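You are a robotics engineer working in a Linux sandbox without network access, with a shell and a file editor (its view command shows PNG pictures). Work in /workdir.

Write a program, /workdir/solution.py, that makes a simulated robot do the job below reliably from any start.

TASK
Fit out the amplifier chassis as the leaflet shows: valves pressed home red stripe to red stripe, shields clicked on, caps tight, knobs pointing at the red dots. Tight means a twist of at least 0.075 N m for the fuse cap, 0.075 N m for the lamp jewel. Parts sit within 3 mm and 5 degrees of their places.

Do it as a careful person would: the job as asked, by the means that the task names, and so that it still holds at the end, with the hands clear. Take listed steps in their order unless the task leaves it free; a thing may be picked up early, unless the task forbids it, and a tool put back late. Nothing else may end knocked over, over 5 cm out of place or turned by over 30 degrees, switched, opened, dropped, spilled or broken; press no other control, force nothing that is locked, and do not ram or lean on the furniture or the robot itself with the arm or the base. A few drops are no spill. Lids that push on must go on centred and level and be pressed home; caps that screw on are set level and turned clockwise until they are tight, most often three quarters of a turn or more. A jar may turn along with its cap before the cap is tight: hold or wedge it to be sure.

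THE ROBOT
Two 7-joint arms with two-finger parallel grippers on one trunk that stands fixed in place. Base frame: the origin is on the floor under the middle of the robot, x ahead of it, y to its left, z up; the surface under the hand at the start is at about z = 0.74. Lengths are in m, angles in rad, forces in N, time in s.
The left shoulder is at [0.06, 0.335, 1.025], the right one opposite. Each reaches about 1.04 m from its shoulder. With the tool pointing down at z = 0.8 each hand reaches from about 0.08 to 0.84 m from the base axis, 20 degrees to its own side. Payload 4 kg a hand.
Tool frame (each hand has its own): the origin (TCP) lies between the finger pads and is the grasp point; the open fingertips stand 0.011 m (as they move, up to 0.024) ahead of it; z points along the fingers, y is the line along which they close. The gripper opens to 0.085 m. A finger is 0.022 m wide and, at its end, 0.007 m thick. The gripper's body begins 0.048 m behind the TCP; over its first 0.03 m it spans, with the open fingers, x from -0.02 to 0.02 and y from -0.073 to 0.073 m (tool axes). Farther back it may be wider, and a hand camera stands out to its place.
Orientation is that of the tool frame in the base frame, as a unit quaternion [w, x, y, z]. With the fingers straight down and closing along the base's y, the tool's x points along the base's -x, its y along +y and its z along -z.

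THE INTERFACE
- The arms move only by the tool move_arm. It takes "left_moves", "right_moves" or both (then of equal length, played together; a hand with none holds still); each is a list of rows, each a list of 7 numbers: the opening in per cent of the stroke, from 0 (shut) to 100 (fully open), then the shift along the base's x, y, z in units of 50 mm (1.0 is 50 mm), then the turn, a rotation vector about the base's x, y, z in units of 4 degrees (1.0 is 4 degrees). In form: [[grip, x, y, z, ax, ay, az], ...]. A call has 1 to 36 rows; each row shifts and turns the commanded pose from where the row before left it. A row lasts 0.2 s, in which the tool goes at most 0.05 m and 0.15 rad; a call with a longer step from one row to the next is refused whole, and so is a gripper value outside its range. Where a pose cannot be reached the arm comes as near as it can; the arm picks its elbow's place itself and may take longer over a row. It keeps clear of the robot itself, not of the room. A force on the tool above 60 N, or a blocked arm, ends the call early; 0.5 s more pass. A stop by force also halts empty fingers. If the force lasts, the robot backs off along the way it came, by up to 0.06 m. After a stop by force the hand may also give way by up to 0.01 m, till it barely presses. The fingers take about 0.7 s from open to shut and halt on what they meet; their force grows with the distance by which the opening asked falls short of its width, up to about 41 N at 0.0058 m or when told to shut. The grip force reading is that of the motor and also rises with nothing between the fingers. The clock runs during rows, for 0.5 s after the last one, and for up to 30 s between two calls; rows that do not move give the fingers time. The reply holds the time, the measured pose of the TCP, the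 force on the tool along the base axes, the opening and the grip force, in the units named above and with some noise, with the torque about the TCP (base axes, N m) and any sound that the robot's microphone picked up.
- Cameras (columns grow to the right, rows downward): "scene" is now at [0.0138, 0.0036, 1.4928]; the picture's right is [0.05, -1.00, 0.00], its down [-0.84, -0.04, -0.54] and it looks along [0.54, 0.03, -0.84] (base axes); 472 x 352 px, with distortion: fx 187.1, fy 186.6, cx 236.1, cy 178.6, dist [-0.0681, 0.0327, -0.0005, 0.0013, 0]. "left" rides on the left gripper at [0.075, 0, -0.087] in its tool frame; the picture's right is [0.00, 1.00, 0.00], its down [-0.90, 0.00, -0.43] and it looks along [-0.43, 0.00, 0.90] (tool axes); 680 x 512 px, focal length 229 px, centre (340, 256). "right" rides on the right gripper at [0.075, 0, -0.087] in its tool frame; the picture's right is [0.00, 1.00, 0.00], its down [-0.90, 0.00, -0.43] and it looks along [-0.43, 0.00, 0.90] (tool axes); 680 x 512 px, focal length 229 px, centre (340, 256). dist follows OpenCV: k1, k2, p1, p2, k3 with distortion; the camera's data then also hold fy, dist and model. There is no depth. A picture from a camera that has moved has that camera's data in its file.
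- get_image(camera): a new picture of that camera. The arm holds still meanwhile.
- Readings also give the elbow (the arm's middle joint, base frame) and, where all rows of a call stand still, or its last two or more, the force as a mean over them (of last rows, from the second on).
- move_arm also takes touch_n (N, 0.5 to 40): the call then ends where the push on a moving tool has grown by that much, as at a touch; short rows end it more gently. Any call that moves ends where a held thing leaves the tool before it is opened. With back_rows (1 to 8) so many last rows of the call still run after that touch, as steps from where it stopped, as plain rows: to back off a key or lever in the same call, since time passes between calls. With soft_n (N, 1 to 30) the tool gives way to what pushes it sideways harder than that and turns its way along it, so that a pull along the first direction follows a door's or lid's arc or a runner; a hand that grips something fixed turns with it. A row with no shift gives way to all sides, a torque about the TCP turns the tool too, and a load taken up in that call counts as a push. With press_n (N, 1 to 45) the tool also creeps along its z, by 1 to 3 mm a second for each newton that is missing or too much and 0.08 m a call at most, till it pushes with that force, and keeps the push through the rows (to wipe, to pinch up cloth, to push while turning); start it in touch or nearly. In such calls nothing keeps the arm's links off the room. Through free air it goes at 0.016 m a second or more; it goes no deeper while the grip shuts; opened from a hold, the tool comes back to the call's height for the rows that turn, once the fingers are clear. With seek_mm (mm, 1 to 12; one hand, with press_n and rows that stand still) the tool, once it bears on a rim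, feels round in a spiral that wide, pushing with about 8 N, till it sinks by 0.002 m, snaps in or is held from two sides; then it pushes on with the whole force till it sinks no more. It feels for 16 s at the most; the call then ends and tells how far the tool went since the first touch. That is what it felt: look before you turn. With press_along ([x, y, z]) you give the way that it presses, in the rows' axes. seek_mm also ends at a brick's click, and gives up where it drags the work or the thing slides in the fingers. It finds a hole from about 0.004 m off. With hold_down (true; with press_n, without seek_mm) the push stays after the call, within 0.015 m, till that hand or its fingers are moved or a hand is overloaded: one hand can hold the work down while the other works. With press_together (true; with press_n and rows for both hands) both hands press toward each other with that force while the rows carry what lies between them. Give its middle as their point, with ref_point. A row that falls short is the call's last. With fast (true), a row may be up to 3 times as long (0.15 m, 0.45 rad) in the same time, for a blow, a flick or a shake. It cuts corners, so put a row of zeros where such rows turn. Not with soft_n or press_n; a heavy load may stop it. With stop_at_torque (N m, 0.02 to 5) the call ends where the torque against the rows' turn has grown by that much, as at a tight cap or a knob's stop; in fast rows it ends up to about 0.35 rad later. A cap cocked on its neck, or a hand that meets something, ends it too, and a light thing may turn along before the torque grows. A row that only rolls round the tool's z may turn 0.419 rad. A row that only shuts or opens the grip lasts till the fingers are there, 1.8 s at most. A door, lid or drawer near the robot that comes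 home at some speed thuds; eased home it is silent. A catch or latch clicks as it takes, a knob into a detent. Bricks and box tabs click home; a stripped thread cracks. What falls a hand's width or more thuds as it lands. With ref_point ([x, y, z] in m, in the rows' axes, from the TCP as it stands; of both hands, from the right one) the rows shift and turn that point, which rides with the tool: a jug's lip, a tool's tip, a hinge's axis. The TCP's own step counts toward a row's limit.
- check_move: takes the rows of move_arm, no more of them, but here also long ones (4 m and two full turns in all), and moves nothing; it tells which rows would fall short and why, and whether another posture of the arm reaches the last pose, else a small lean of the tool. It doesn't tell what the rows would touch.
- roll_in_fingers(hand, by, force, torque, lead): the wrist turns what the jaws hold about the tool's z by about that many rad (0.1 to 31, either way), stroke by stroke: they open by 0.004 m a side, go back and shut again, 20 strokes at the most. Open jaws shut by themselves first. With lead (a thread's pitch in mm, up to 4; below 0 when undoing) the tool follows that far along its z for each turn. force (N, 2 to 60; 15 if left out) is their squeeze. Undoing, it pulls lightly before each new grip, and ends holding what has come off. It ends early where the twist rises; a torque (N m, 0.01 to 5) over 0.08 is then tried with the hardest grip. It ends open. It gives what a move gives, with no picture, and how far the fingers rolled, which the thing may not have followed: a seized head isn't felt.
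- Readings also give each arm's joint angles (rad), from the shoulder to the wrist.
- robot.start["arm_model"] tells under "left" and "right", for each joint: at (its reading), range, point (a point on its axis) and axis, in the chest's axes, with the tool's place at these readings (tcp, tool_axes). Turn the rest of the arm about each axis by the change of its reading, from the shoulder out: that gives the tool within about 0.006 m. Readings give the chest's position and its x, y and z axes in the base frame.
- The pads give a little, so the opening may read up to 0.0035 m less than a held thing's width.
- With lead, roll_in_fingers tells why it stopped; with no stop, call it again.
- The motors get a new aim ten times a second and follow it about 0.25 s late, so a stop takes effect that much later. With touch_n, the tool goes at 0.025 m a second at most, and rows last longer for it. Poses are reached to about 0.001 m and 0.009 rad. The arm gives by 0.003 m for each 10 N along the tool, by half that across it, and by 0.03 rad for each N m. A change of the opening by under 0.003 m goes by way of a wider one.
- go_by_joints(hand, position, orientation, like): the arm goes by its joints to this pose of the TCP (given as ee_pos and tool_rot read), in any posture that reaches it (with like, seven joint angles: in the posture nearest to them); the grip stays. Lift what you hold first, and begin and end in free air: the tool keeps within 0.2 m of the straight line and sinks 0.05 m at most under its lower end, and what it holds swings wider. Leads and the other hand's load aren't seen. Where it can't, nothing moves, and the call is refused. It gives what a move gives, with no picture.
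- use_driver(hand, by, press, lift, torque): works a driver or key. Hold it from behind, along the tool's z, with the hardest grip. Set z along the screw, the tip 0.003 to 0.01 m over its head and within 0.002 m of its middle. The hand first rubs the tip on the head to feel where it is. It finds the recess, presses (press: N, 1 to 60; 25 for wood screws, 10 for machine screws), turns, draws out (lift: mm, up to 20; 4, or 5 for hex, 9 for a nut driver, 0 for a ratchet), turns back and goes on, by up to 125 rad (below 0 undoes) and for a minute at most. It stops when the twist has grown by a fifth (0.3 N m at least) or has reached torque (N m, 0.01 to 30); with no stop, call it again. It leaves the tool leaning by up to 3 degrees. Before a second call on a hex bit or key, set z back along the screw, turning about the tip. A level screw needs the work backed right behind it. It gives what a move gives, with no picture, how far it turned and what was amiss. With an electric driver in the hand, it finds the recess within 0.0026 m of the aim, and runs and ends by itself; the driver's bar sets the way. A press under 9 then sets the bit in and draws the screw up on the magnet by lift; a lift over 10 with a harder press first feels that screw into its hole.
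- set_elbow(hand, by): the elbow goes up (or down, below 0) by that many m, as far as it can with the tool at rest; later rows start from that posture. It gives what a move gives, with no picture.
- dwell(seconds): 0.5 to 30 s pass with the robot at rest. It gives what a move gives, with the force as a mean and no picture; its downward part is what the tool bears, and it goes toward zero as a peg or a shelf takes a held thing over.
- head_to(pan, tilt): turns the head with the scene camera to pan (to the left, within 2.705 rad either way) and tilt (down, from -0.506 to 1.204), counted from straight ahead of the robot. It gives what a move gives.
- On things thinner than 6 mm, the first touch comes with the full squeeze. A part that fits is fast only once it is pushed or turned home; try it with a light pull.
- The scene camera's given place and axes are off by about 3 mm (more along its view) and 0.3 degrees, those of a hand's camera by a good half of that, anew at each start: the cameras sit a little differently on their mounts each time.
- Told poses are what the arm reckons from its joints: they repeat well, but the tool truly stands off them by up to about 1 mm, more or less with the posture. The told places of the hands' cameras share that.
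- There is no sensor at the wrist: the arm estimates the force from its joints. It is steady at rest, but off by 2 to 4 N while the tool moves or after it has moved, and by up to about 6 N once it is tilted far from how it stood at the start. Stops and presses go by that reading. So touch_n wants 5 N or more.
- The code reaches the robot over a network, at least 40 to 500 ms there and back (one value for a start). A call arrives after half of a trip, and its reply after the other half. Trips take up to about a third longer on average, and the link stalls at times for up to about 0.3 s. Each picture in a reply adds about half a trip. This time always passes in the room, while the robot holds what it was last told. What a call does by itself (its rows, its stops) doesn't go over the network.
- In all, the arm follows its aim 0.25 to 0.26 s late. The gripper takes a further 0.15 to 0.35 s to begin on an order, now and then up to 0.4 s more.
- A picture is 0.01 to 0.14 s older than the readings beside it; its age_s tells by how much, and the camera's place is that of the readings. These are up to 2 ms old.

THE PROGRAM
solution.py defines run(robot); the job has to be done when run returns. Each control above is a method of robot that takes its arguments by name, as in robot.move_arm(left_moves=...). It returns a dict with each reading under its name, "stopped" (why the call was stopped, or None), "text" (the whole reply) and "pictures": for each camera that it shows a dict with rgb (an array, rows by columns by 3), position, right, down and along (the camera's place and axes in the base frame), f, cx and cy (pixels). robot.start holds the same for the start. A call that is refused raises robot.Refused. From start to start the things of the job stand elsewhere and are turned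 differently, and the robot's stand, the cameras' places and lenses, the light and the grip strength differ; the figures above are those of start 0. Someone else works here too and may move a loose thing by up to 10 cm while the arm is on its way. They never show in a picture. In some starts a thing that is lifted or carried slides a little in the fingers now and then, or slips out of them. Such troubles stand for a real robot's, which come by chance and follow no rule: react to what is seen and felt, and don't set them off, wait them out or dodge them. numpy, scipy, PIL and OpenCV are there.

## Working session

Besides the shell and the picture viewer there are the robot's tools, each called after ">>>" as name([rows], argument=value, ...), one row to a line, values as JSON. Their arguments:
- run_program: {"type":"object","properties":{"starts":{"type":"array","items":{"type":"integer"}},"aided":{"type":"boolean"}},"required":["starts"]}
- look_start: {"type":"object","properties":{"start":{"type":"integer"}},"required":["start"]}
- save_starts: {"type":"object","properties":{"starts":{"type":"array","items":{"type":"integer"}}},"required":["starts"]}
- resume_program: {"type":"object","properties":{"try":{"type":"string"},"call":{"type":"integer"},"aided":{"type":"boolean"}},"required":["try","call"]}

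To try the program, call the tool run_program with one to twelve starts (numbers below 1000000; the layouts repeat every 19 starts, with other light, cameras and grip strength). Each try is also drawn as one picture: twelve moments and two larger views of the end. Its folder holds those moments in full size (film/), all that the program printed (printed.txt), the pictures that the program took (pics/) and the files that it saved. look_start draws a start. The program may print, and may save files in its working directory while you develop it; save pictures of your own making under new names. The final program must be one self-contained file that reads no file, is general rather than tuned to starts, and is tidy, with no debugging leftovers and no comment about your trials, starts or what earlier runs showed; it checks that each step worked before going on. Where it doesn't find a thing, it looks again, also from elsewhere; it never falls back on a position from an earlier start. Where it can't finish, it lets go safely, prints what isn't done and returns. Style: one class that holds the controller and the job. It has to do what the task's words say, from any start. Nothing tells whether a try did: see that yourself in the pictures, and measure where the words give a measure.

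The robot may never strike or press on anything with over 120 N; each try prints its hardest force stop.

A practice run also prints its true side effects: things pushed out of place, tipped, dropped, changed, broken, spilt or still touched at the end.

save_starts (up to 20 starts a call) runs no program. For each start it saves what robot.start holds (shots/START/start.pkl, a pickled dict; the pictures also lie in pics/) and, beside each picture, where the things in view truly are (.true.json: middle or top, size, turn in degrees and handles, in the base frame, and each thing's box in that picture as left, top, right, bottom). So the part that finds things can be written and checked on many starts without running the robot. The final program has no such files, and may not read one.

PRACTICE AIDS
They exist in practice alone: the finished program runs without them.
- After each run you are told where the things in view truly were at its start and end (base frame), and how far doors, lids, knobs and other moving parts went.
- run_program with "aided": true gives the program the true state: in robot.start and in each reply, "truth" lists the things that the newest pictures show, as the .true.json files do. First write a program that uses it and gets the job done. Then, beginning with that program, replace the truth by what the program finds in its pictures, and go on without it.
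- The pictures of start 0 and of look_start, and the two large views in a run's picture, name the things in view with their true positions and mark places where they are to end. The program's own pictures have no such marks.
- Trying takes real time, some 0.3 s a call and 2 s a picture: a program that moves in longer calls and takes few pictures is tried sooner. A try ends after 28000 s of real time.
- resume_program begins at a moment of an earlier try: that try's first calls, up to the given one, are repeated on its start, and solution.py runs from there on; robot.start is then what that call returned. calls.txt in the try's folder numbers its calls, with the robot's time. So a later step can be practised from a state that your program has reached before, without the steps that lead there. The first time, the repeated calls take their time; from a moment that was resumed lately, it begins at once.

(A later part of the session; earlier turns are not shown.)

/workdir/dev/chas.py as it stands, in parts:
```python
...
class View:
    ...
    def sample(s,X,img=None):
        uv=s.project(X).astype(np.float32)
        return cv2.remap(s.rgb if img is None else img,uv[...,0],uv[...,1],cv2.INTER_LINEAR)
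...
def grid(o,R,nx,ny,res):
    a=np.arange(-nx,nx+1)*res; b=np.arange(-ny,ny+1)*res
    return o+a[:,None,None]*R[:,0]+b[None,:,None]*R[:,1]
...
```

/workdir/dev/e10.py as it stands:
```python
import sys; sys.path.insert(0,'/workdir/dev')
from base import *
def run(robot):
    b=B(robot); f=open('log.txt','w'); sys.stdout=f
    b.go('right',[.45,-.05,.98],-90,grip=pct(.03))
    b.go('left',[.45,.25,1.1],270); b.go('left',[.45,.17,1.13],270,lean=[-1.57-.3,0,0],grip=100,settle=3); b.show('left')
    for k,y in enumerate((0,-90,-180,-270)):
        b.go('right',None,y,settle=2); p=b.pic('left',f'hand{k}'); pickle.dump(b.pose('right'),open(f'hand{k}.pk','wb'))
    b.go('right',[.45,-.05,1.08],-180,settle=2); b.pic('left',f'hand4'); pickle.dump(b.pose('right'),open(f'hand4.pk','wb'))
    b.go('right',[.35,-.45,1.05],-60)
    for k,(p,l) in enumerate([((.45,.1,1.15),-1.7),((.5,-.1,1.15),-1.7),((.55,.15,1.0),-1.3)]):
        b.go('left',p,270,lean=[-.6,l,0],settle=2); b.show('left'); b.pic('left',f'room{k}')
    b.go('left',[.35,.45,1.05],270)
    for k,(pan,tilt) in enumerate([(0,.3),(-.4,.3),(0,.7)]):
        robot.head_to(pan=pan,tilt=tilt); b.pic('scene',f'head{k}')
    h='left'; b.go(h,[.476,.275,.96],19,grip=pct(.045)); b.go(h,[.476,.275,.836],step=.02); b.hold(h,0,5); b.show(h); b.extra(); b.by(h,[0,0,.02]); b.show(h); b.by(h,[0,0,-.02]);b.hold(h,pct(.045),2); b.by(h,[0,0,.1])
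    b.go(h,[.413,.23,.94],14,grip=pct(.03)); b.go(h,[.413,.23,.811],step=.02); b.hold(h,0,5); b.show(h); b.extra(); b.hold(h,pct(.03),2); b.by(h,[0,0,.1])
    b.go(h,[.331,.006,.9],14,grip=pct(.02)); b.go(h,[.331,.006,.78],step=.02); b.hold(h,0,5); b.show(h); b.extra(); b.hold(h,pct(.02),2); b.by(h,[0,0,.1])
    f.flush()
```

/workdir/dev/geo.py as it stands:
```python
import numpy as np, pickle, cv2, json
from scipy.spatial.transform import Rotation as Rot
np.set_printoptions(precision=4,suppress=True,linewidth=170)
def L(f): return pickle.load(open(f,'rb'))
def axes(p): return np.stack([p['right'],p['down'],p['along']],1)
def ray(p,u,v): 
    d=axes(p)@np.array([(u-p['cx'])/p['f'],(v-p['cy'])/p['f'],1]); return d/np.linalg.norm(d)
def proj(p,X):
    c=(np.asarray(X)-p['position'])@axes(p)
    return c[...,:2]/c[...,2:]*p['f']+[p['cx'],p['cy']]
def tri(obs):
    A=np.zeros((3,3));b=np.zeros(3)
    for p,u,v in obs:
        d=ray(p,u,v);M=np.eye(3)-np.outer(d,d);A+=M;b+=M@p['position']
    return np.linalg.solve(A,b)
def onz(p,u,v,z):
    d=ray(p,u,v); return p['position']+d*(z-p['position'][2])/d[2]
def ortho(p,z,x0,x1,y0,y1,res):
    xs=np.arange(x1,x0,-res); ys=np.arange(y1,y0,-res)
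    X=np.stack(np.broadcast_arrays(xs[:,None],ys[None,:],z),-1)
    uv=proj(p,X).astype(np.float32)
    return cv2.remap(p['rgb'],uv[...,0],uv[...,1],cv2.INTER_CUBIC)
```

View /workdir/v/a.png

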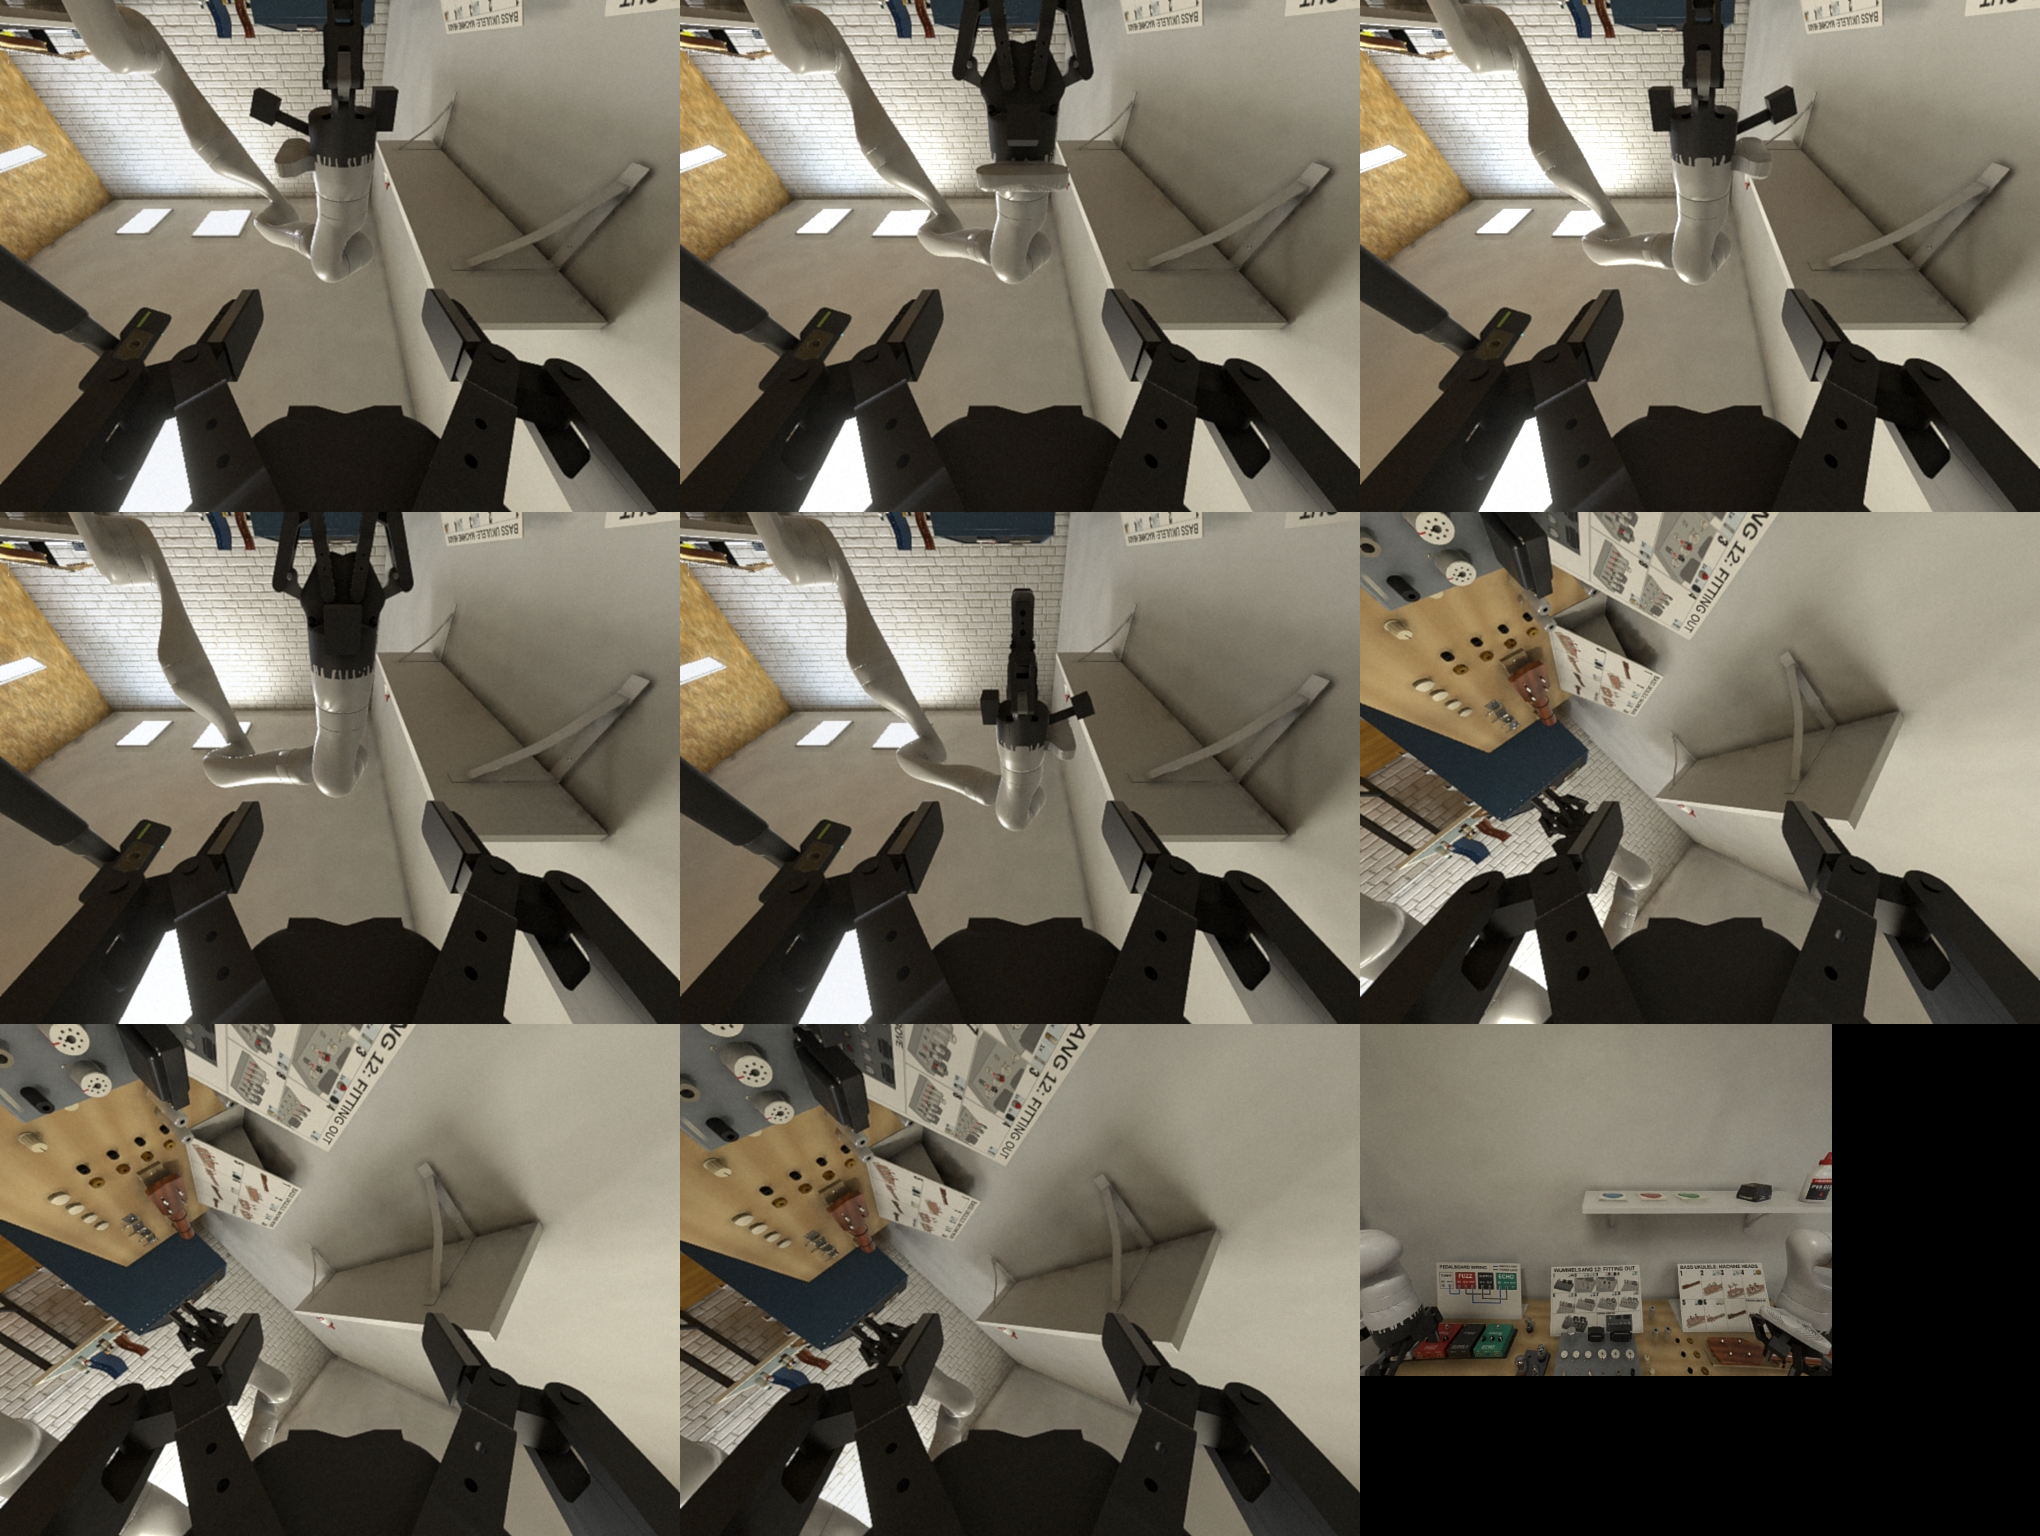

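```bash
cd /workdir; cat > /tmp/m.py <<'E'
import sys; sys.path.insert(0,'/workdir/dev')
from geo import *
from chas import View,grid
d='runs/014_start0/'; P={n:L(d+n+'.pkl') for n in ['hand0','hand1','hand2','hand3','hand4','room0','room2','head0']}
o=np.array([.5146,0,0])
for n,a,b in [('shelf front-left under',(410,322),(484,308)),('back-left',(607,322),(535,199)),('bracket foot',(640,170),(428,143)),('bracket front',(452,268),(425,282)),('far front',(377,141),(298,287))]:
    print(n,tri([(P['hand0'],*a),(P['room0'],*b)])-o)
ims=[]
for k in (0,1,3,4):
    tcp,R=L(d+f'hand{k}.pk'); v=View(P[f'hand{k}'])
    side=R[:,0] if k in(0,4) else R[:,1]
    im=v.sample(grid(tcp-R[:,2]*.17,np.stack([R[:,2],side,side],1),420,230,.0005)); im=np.clip(255*(im/255)**.6,0,255).astype(np.uint8).copy()
    for z in range(-20,380,20): y=int(420+(170-z)*2); cv2.line(im,(0,y),(460,y),(0,255,255) if z%100==0 else (0,120,255),1); cv2.putText(im,str(z),(0,y),0,.4,(255,255,0))
    for x in range(-100,101,20): cv2.line(im,(230+2*x,0),(230+2*x,840),(0,255,255) if x==0 else (0,120,255),1)
    ims.append(im)
cv2.imwrite('v/a.png',np.hstack(ims)[...,::-1])
s=L('shots/0/start.pkl'); print(s['arm_model']['left']); print([ (j['point'],j['axis'],j['at']) for j in s['arm_model']['right']['joints']] if 'joints' in s['arm_model']['right'] else '')
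E
python3 /tmp/m.py
```

```text
shelf front-left under [-0.0093  0.1421  1.1965]
back-left [0.3224 0.0498 1.3305]
bracket foot [ 0.3461 -0.0766  1.1594]
bracket front [ 0.1317 -0.0621  1.3284]
far front [ 0.1357 -1.0841  1.4091]
{'at': [0.06091, 0.26494, -0.50248, 1.36956, 0.12654, 1.53903, 2.58972], 'range': [[-3.05433, 3.05433], [-2.19911, 2.19911], [-3.05433, 3.05433], [0.03491, 2.53073], [-3.05433, 3.05433], [-2.04204, 2.04204], [-3.05433, 3.05433]], 'point': [[0.06, 0.33, -0.1284], [0.0603, 0.3354, 0.0], [0.1157, 0.3384, 0.203], [0.1674, 0.3296, 0.4069], [0.3414, 0.2149, 0.401], [0.4315, 0.1592, 0.3976], [0.4313, 0.159, 0.2302]], 'axis': [[0.0, 0.0, -1.0], [0.0608, 0.9982, 0.0], [0.2614, -0.0159, 0.9651], [0.5173, 0.8465, -0.1262], [0.8507, -0.5246, -0.032], [0.5249, 0.8512, 0.0], [-0.0002, 0.0001, -1.0]], 'slides': [False, False, False, False, False, False, False], 'tcp': [0.4313, 0.159, 0.0881], 'tool_axes': [[-1.0, 0.0006, 0.0002], [0.0006, 1.0, 0.0001], [-0.0002, 0.0001, -1.0]]}
```

View /workdir/v/a.png

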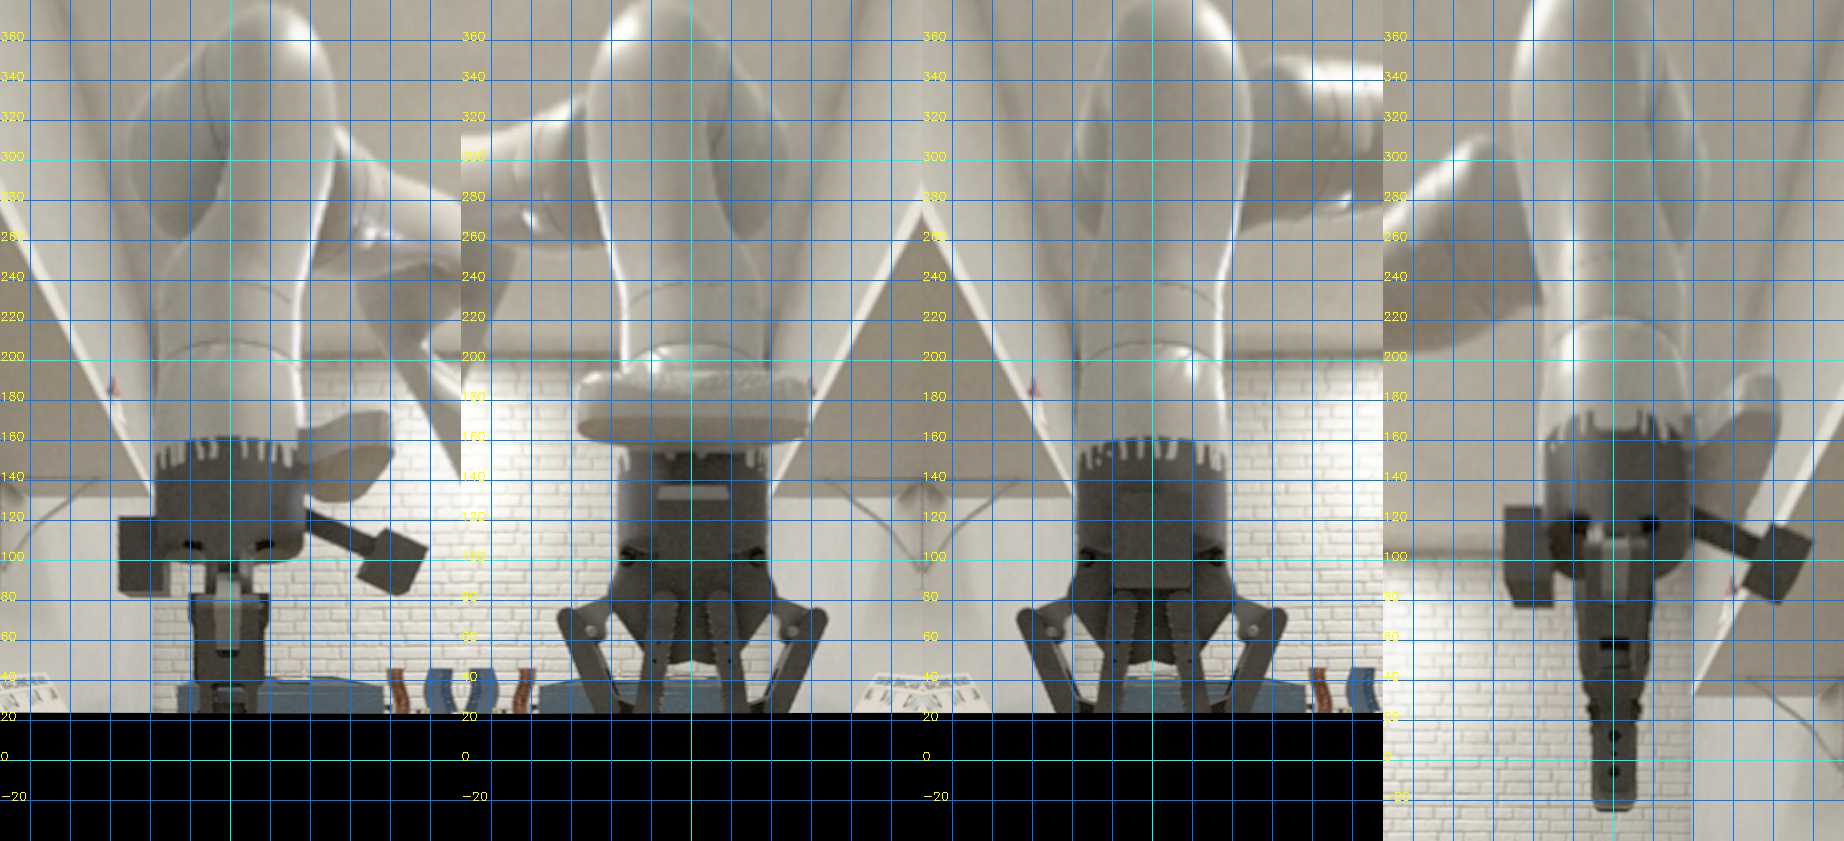

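```bash
cd /workdir; ls; ls dev; wc -l dev/*.py
```

```text
dev
pics
runs
shots
solution.py
start0
v
C0.pk
T.pk
__pycache__
ba.py
base.py
chas.py
e1.py
e10.py
e2.py
e3.py
e4.py
e5.py
e6.py
e7.py
e8.py
e9.py
geo.py
truth.py
vw.py
   31 dev/ba.py
   94 dev/base.py
   69 dev/chas.py
   23 dev/e1.py
   19 dev/e10.py
   27 dev/e2.py
   24 dev/e3.py
   18 dev/e4.py
   35 dev/e5.py
   30 dev/e6.py
   51 dev/e7.py
   47 dev/e8.py
   55 dev/e9.py
   22 dev/geo.py
   15 dev/truth.py
   18 dev/vw.py
  578 total
```

```bash
cd /workdir; cat dev/base.py; cat dev/chas.py; cat dev/ba.py; cat dev/truth.py; cat dev/vw.py; cat dev/geo.py
```

```text
import numpy as np, pickle, time, sys, json
sys.path.insert(0,'/workdir/dev')
from scipy.spatial.transform import Rotation as Rot
from chas import *
np.set_printoptions(precision=4,suppress=True,linewidth=170)
DOWN = np.diag([-1.0, 1.0, -1.0])
SG={'left':1,'right':-1}
def ry(a): return Rot.from_rotvec([0,np.radians(a),0]).as_matrix()
def rx(a): return Rot.from_rotvec([np.radians(a),0,0]).as_matrix()
def wrap(a): return (a+180)%360-180
class B:
    def __init__(s, robot):
        s.r=robot; s.last=robot.start; s.grip={h:min(100,robot.start[h+'_gripper_width']/0.085*100) for h in SG}; s.log=[]
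        s.cmd={h:s.pose(h) for h in SG}
    def pose(s,h):
        q=s.last[h+'_tool_rot']
        return np.array(s.last[h+'_ee_pos']), Rot.from_quat([q[1],q[2],q[3],q[0]]).as_matrix()
    def split(s,h,R,near=None):
        z=R[:,2]; ax=np.cross([0,0,-1],z); n=np.linalg.norm(ax)
        lean=ax/max(n,1e-9)*np.arctan2(n,-z[2])
        M=Rot.from_rotvec(-lean).as_matrix()@R@DOWN.T
        y=np.degrees(np.arctan2(M[1,0],M[0,0]))
        if near is None:
            p=s.cmd[h][0]; az=np.degrees(np.arctan2(p[1]-SG[h]*.335,p[0]-.06))
            near=az+SG[h]*(180-np.degrees(s.last[h+'_joint angles'][6]))
        return lean, near+wrap(y-near)
    def rows(s,h,p=None,yaw=None,lean=None,grip=None,step=0.045,astep=0.14):
        p0,R0=s.cmd[h]; l0,y0=s.split(h,R0)
        p=p0 if p is None else np.array(p,float)
        if lean is None: lean=l0 if yaw is None else np.zeros(3)
        lean=np.array(lean,float)
        if yaw is None: yaw=y0
        n=max(1,int(np.ceil(max(np.linalg.norm(p-p0)/step,(np.linalg.norm(lean-l0)+np.radians(abs(yaw-y0)))/astep))))
        if grip is not None: s.grip[h]=grip
        out=[]; Rp=R0
        for k in range(1,n+1):
            R=Rot.from_rotvec(l0+(lean-l0)*k/n).as_matrix()@rz(y0+(yaw-y0)*k/n)@DOWN
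            out.append([float(s.grip[h])]+list(map(float,(p-p0)/n/0.05))+list(map(float,Rot.from_matrix(R@Rp.T).as_rotvec(degrees=True)/4))); Rp=R
        return out
    def move(s,h,rows,**k):
        for i in range(0,len(rows),36):
            rr=rows[i:i+36]
            s.last=s.r.move_arm(**{h+'_moves':rr},**k)
            p,R=s.cmd[h]
            for r in rr: p=p+np.array(r[1:4])*.05; R=Rot.from_rotvec(np.array(r[4:])*4,degrees=True).as_matrix()@R
            s.cmd[h]=p,R
            pm,Rm=s.pose(h)
            if s.last['stopped'] or np.linalg.norm(pm-p)>.004 or Rot.from_matrix(R@Rm.T).magnitude()>.04 or 'press_n' in k:
                s.cmd[h]=pm,Rm
            if s.last['stopped']: break
        return s.last
    def go(s,h,p=None,yaw=None,lean=None,grip=None,step=0.045,astep=0.14,settle=1,**k):
        r=s.rows(h,p,yaw,lean,grip,step,astep)
        return s.move(h,r+[[float(s.grip[h]),0,0,0,0,0,0]]*settle,**k)
    def by(s,h,d,**k): return s.go(h,s.cmd[h][0]+np.array(d),**k)
    def hold(s,h,grip=None,n=1,**k):
        if grip is not None: s.grip[h]=grip
        return s.move(h,[[float(s.grip[h]),0,0,0,0,0,0]]*n,**k)
    def pic(s,h,name=None):
        r=s.r.get_image(camera=h)
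        p=r['pictures'][h]
        p['width']=s.last.get(h+'_gripper_width'); p['truth']=r.get('truth'); p['hand']=h; p['name']=name
        if h in SG: p['tcp'],p['R']=s.pose(h)
        pickle.dump(p,open(f'{name}.pkl','wb'))
        return p
    def show(s,h,t=''):
        l=s.last; p,R=s.pose(h); le,y=s.split(h,R)
        print(t,'t',l['clock'],p,np.round(np.degrees(le[:2]),2),round(y,2),'F',l[h+'_ft_force'],'T',l[h+'_ft_torque'],'w',l[h+'_gripper_width'],l[h+'_grasp_force'],l['stopped'] or '')
    def extra(s):
        print('    >',[l for l in s.last['text'].split('\n') if not l.startswith(('left_','right_','chest','head','clock','stopped')) and 'allow a turn' not in l])
from scipy.optimize import least_squares
G=np.array([m[1] for m in MARKS],float)
def calibrate(b,h,o):
    g=SG[h]; V=[]
    b.go(h,o+[-.03,0,.2],0)
    for x,y,yaw,l in [(-.02,0,0,(0,0,0)),(-.02,.07,90,(0,0,0)),(-.02,0,180,(0,0,0)),(-.02,-.07,0,(0,0,0)),(-.02,0,0,(.45,0,0)),(-.02,0,0,(-.45,0,0))]:
        b.go(h,o+[x,g*y,.09],g*yaw,lean=l,settle=2); V.append(View(b.pic(h,f'cal_{h}{len(V)}')))
    b.go(h,o+[-.05,0,.15],0)
    e=[mark(V[0],'octal',o+G[i],np.eye(3),.012) for i in (3,4)]
    o=o+np.mean([x[1]-o-G[i] for x,i in zip(e,(3,4))],0); obs=[]
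    for k,v in enumerate(V):
        for i,(kind,_) in enumerate(MARKS):
            s,X=mark(v,kind,o+G[i],np.eye(3),.007)
            if s>.75 and np.linalg.norm(v.project(X)-[340,180])<230: obs.append((k,i,v.project(X),s))
    def res(x):
        for v in V: v.remount(x[:6])
        P=o+x[6:9]+G@rz(np.degrees(x[9])).T
        return np.concatenate([(V[k].project(P[i])-uv) for k,i,uv,s in obs]+[x[:3]/.002*.2,x[3:6]/.003*.2])
    x=least_squares(res,np.zeros(10),loss='soft_l1',f_scale=.3,x_scale=1e-3).x
    print(h,'mount',x[:6],'origin',o+x[6:9],np.degrees(x[9]))
    return x[:6],o+x[6:9]
def tr(p,name):
    return [(t['centre'],t['yaw'],t['tilt']) for t in (p['truth'] or []) if t['name']==name]
def pct(w): return float(np.clip(w/.085*100,0,100))
import numpy as np, cv2
from scipy.spatial.transform import Rotation as Rot
MM=1e-3
def rz(a): return Rot.from_rotvec([0,0,np.radians(a)]).as_matrix()
class View:
    def __init__(s,p,mount=None):
        s.rgb=p['rgb'].astype(np.float32); s.f=np.array([p['f'],p.get('fy',p['f'])]); s.c=np.array([p['cx'],p['cy']]); s.dist=p.get('dist')
        s.p=np.array(p['position'],float); A=np.stack([p['right'],p['down'],p['along']],1)
        s.R=Rot.from_matrix(A).as_matrix(); s.p0,s.R0=s.p,s.R
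        if mount is not None: s.remount(mount)
    def remount(s,m):
        s.p=s.p0+s.R0@m[:3]; s.R=s.R0@Rot.from_rotvec(m[3:]).as_matrix(); return s
    def project(s,X):
        c=(np.asarray(X)-s.p)@s.R; q=c[...,:2]/np.maximum(c[...,2:],1e-3)
        if s.dist is not None:
            k1,k2,p1,p2,k3=s.dist; x,y=q[...,0],q[...,1]; r=x*x+y*y; g=1+r*(k1+r*(k2+r*k3))
            q=np.stack([x*g+2*p1*x*y+p2*(r+2*x*x),y*g+p1*(r+2*y*y)+2*p2*x*y],-1)
        return q*s.f+s.c-0.5
    def sample(s,X,img=None):
        uv=s.project(X).astype(np.float32)
        return cv2.remap(s.rgb if img is None else img,uv[...,0],uv[...,1],cv2.INTER_LINEAR)
    def ray(s,uv):
        q=(np.asarray(uv)+.5-s.c)/s.f
        return np.concatenate([q,np.ones_like(q[...,:1])],-1)@s.R.T
def grid(o,R,nx,ny,res):
    a=np.arange(-nx,nx+1)*res; b=np.arange(-ny,ny+1)*res
    return o+a[:,None,None]*R[:,0]+b[None,:,None]*R[:,1]
SOCK=[(.126,.0115,.0123),(.080,.0115,.0123),(.034,.0115,.0123),(-.016,.015,.016),(-.068,.015,.016),(-.122,.015,.016)]
def coarse(v,z=0.808):
    res=.002; o=np.array([.58,0,z]); im=v.sample(grid(o,np.eye(3),200,280,res)).mean(2)
    g=grid(np.zeros(3),np.eye(3),40,90,res); best=(-1,)
    for yaw in np.arange(-30,30.1,1.5):
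        q=g@rz(yaw); t=np.zeros(q.shape[:2],np.float32)
        for y,_,r in SOCK: t+=np.clip((r-np.hypot(q[...,0],q[...,1]-y))/res+.5,0,1)
        m=((abs(q[...,0]+.005)<.03)&(abs(q[...,1])<.15)).astype(np.float32)
        sc=np.nan_to_num(cv2.matchTemplate(im,t,cv2.TM_CCOEFF_NORMED,mask=m),posinf=0,neginf=0); sc[sc>1]=0
        i,j=np.unravel_index(sc.argmax(),sc.shape)
        if sc[i,j]>best[0]: best=(sc[i,j],o+[(i+40-200)*res,(j+90-280)*res,0],yaw)
    return best
def soft(d,res): return np.clip(d/res+.5,0,1)
def pattern(kind,q,res):
    """Grey-level or redness pattern of a flat chassis mark at points q (relative to its centre)."""
    x,y=q[...,0],q[...,1]; r=np.hypot(x,y)
    if kind=='dot': return soft(.0018-r,res), r<.0045
    n,ring,hole,a0,lim=(9,.00595,.0009,-144,.0085) if kind=='noval' else (8,.00873,.0015,22.5,.0115)
    t=np.zeros_like(r)
    for a in np.radians(a0+np.arange(n)*(36 if n==9 else 45)):
        t+=soft(hole-np.hypot(x-ring*np.cos(a),y-ring*np.sin(a)),res)
    if n==8: t+=soft(.004-r,res)+soft(.0012-abs(y),res)*soft(x+.0058,res)*soft(-.0038-x,res)
    t+=soft(.0009-abs(y),res)*soft(-(.0047 if n==9 else .0106)-x,res)*soft(x+(.0108 if n==9 else .016),res)
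    return -np.minimum(t,1), r<lim+.0035
def peak(sc):
    i,j=np.unravel_index(sc.argmax(),sc.shape); d=[0.,0.]
    if 0<i<sc.shape[0]-1 and 0<j<sc.shape[1]-1:
        for k,(a,b) in enumerate(((sc[i-1,j],sc[i+1,j]),(sc[i,j-1],sc[i,j+1]))): d[k]=.5*(a-b)/(a+b-2*sc[i,j]-1e-9)
        return sc[i,j],np.array([i+d[0],j+d[1]])-(np.array(sc.shape)-1)/2
    return 0.,np.zeros(2)
def mark(v,kind,X,R,search=.005):
    res=.00025; n=int((.005 if kind=='dot' else .015)/res); m=int(search/res)
    im=v.sample(grid(X,R,n+m,n+m,res))
    im=(im[...,0]-im[...,1])/(im.mean(2)+10) if kind=='dot' else im[...,1]
    t,mask=pattern(kind,grid(np.zeros(3),np.eye(3),n,n,res),res)
    px=np.linalg.norm(X-v.p)/v.f[0]
    t=cv2.GaussianBlur(t.astype(np.float32),(0,0),.7*px/res)
    if kind!='dot': mask=np.hypot(*grid(np.zeros(3),np.eye(3),n,n,res)[...,:2].T).T<(.0105 if kind=='noval' else .014)
    sc=np.nan_to_num(cv2.matchTemplate(np.ascontiguousarray(im),t,cv2.TM_CCOEFF_NORMED,mask=mask.astype(np.float32)),posinf=0,neginf=0)
    s,d=peak(sc)
    return s,X+R[:,:2]@d*res
MARKS=[('noval',(0,y,.012)) for y in (.125,.08,.035)]+[('octal',(0,y,.015)) for y in (-.018,-.068,-.122)]+[('dot',(-.0425,y,0)) for y in (.118,.072,.026,-.020)]
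import sys,glob; sys.path.insert(0,'/workdir/dev')
from geo import L
from chas import *
from scipy.optimize import least_squares
np.set_printoptions(precision=2,suppress=True,linewidth=170)
G=np.array([m[1] for m in MARKS],float)
def collect(d,h):
    o=L(d+'/origin.pk')+[0,0,.795]
    V=[View(L(f'{d}/cal_{h}{k}.pkl')) for k in range(len(glob.glob(f'{d}/cal_{h}*')))]
    e=[mark(V[0],'octal',o+G[i],np.eye(3),.012) for i in (3,4)]
    o=o+np.mean([x[1]-o-G[i] for x,i in zip(e,(3,4))],0)
    obs=[]
    for k,v in enumerate(V):
        for i,(kind,_) in enumerate(MARKS):
            s,X=mark(v,kind,o+G[i],np.eye(3),.007)
            if s>.75 and np.linalg.norm(v.project(X)-[340,180])<230: obs.append((k,i,v.project(X),s))
    return o,V,obs
def res(x,o,V,obs,G):
    for v in V: v.remount(x[:6])
    P=o+x[6:9]+G@rz(np.degrees(x[9])).T
    return np.concatenate([(V[k].project(P[i])-uv) for k,i,uv,s in obs]+[x[:3]/.002*.2,x[3:6]/.003*.2])
if __name__=='__main__':
    D=[(d,h,*collect(d,h)) for d in sorted(glob.glob('runs/006_start*')) for h in ('left','right')]
    def allres(y):
        g=G+y[:30].reshape(10,3)
        return np.concatenate([res(y[30+10*j:40+10*j],*d[2:],g) for j,d in enumerate(D)]+[y[:30]*50])
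    r=least_squares(allres,np.zeros(30+10*len(D)),loss='soft_l1',f_scale=.3,x_scale=1e-3,max_nfev=15)
    g=G+r.x[:30].reshape(10,3); print(g*1000)
    for j,d in enumerate(D):
        x=r.x[30+10*j:40+10*j]; e=res(x,*d[2:],g)[:-6].reshape(-1,2); v=d[3][0]; T=np.array([[0,-.9024,-.4309],[1,0,0],[0,-.4309,.9024]])
        print(d[0],d[1],len(e),'rms',np.round(np.sqrt((e**2).mean()),2),'tool off',T@x[:3]*1000,np.degrees(x[3:6]),(d[2]+x[6:9])*1000,np.round(np.degrees(x[9]),2), [np.round(np.sqrt((e[[o[0]==k for o in d[4]]]**2).mean()),2).item() for k in range(len(d[3]))])
import sys,glob,pickle,json,numpy as np
def folder(k):
    return glob.glob(f'/workdir/runs/0[01][056]_start{k}')[0] if k not in (0,) else '/workdir/runs/005_start0'
PARTS=['fuse','pilot bulb','fuse cap','lamp jewel','small valve','valve shield','power valve','rectifier valve','amplifier knob']
def truth(k):
    out=[]
    for f in sorted(glob.glob(folder(k)+'/sur_*.pkl')):
        for t in pickle.load(open(f,'rb'))['truth'] or []:
            if not any(o['name']==t['name'] and np.linalg.norm(np.subtract(o.get('centre',o.get('top')),t.get('centre',t.get('top'))))<.005 for o in out): out.append(t)
    return out
if __name__=='__main__':
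    T={k:truth(k) for k in range(19)}
    pickle.dump(T,open('/workdir/dev/T.pk','wb'))
    print([sum(t['name'] in PARTS for t in T[k]) for k in T])
    for t in T[0]: print({a:b for a,b in t.items() if a not in ('box',)})
import sys,pickle,numpy as np
from PIL import Image
def load(f):
    if f.endswith('.pkl'): return Image.fromarray(pickle.load(open(f,'rb'))['rgb'])
    return Image.open(f).convert('RGB')
if __name__=='__main__':
    # vw.py out scale crop(l,t,r,b|-) rot cols files...
    out,sc,crop,rot,cols=sys.argv[1:6]; sc=float(sc); cols=int(cols)
    ims=[]
    for f in sys.argv[6:]:
        im=load(f)
        if crop!='-': im=im.crop(tuple(map(int,crop.split(','))))
        im=im.rotate(int(rot),expand=True)
        ims.append(im.resize((int(im.width*sc),int(im.height*sc)),Image.BICUBIC))
    w=max(i.width for i in ims); h=max(i.height for i in ims)
    W=Image.new('RGB',(w*cols,h*((len(ims)+cols-1)//cols)))
    for j,im in enumerate(ims): W.paste(im,((j%cols)*w,(j//cols)*h))
    W.save(out)
import numpy as np, pickle, cv2, json
from scipy.spatial.transform import Rotation as Rot
np.set_printoptions(precision=4,suppress=True,linewidth=170)
def L(f): return pickle.load(open(f,'rb'))
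def axes(p): return np.stack([p['right'],p['down'],p['along']],1)
def ray(p,u,v): 
    d=axes(p)@np.array([(u-p['cx'])/p['f'],(v-p['cy'])/p['f'],1]); return d/np.linalg.norm(d)
def proj(p,X):
    c=(np.asarray(X)-p['position'])@axes(p)
    return c[...,:2]/c[...,2:]*p['f']+[p['cx'],p['cy']]
def tri(obs):
    A=np.zeros((3,3));b=np.zeros(3)
    for p,u,v in obs:
        d=ray(p,u,v);M=np.eye(3)-np.outer(d,d);A+=M;b+=M@p['position']
    return np.linalg.solve(A,b)
def onz(p,u,v,z):
    d=ray(p,u,v); return p['position']+d*(z-p['position'][2])/d[2]
def ortho(p,z,x0,x1,y0,y1,res):
    xs=np.arange(x1,x0,-res); ys=np.arange(y1,y0,-res)
    X=np.stack(np.broadcast_arrays(xs[:,None],ys[None,:],z),-1)
    uv=proj(p,X).astype(np.float32)
    return cv2.remap(p['rgb'],uv[...,0],uv[...,1],cv2.INTER_CUBIC)
```

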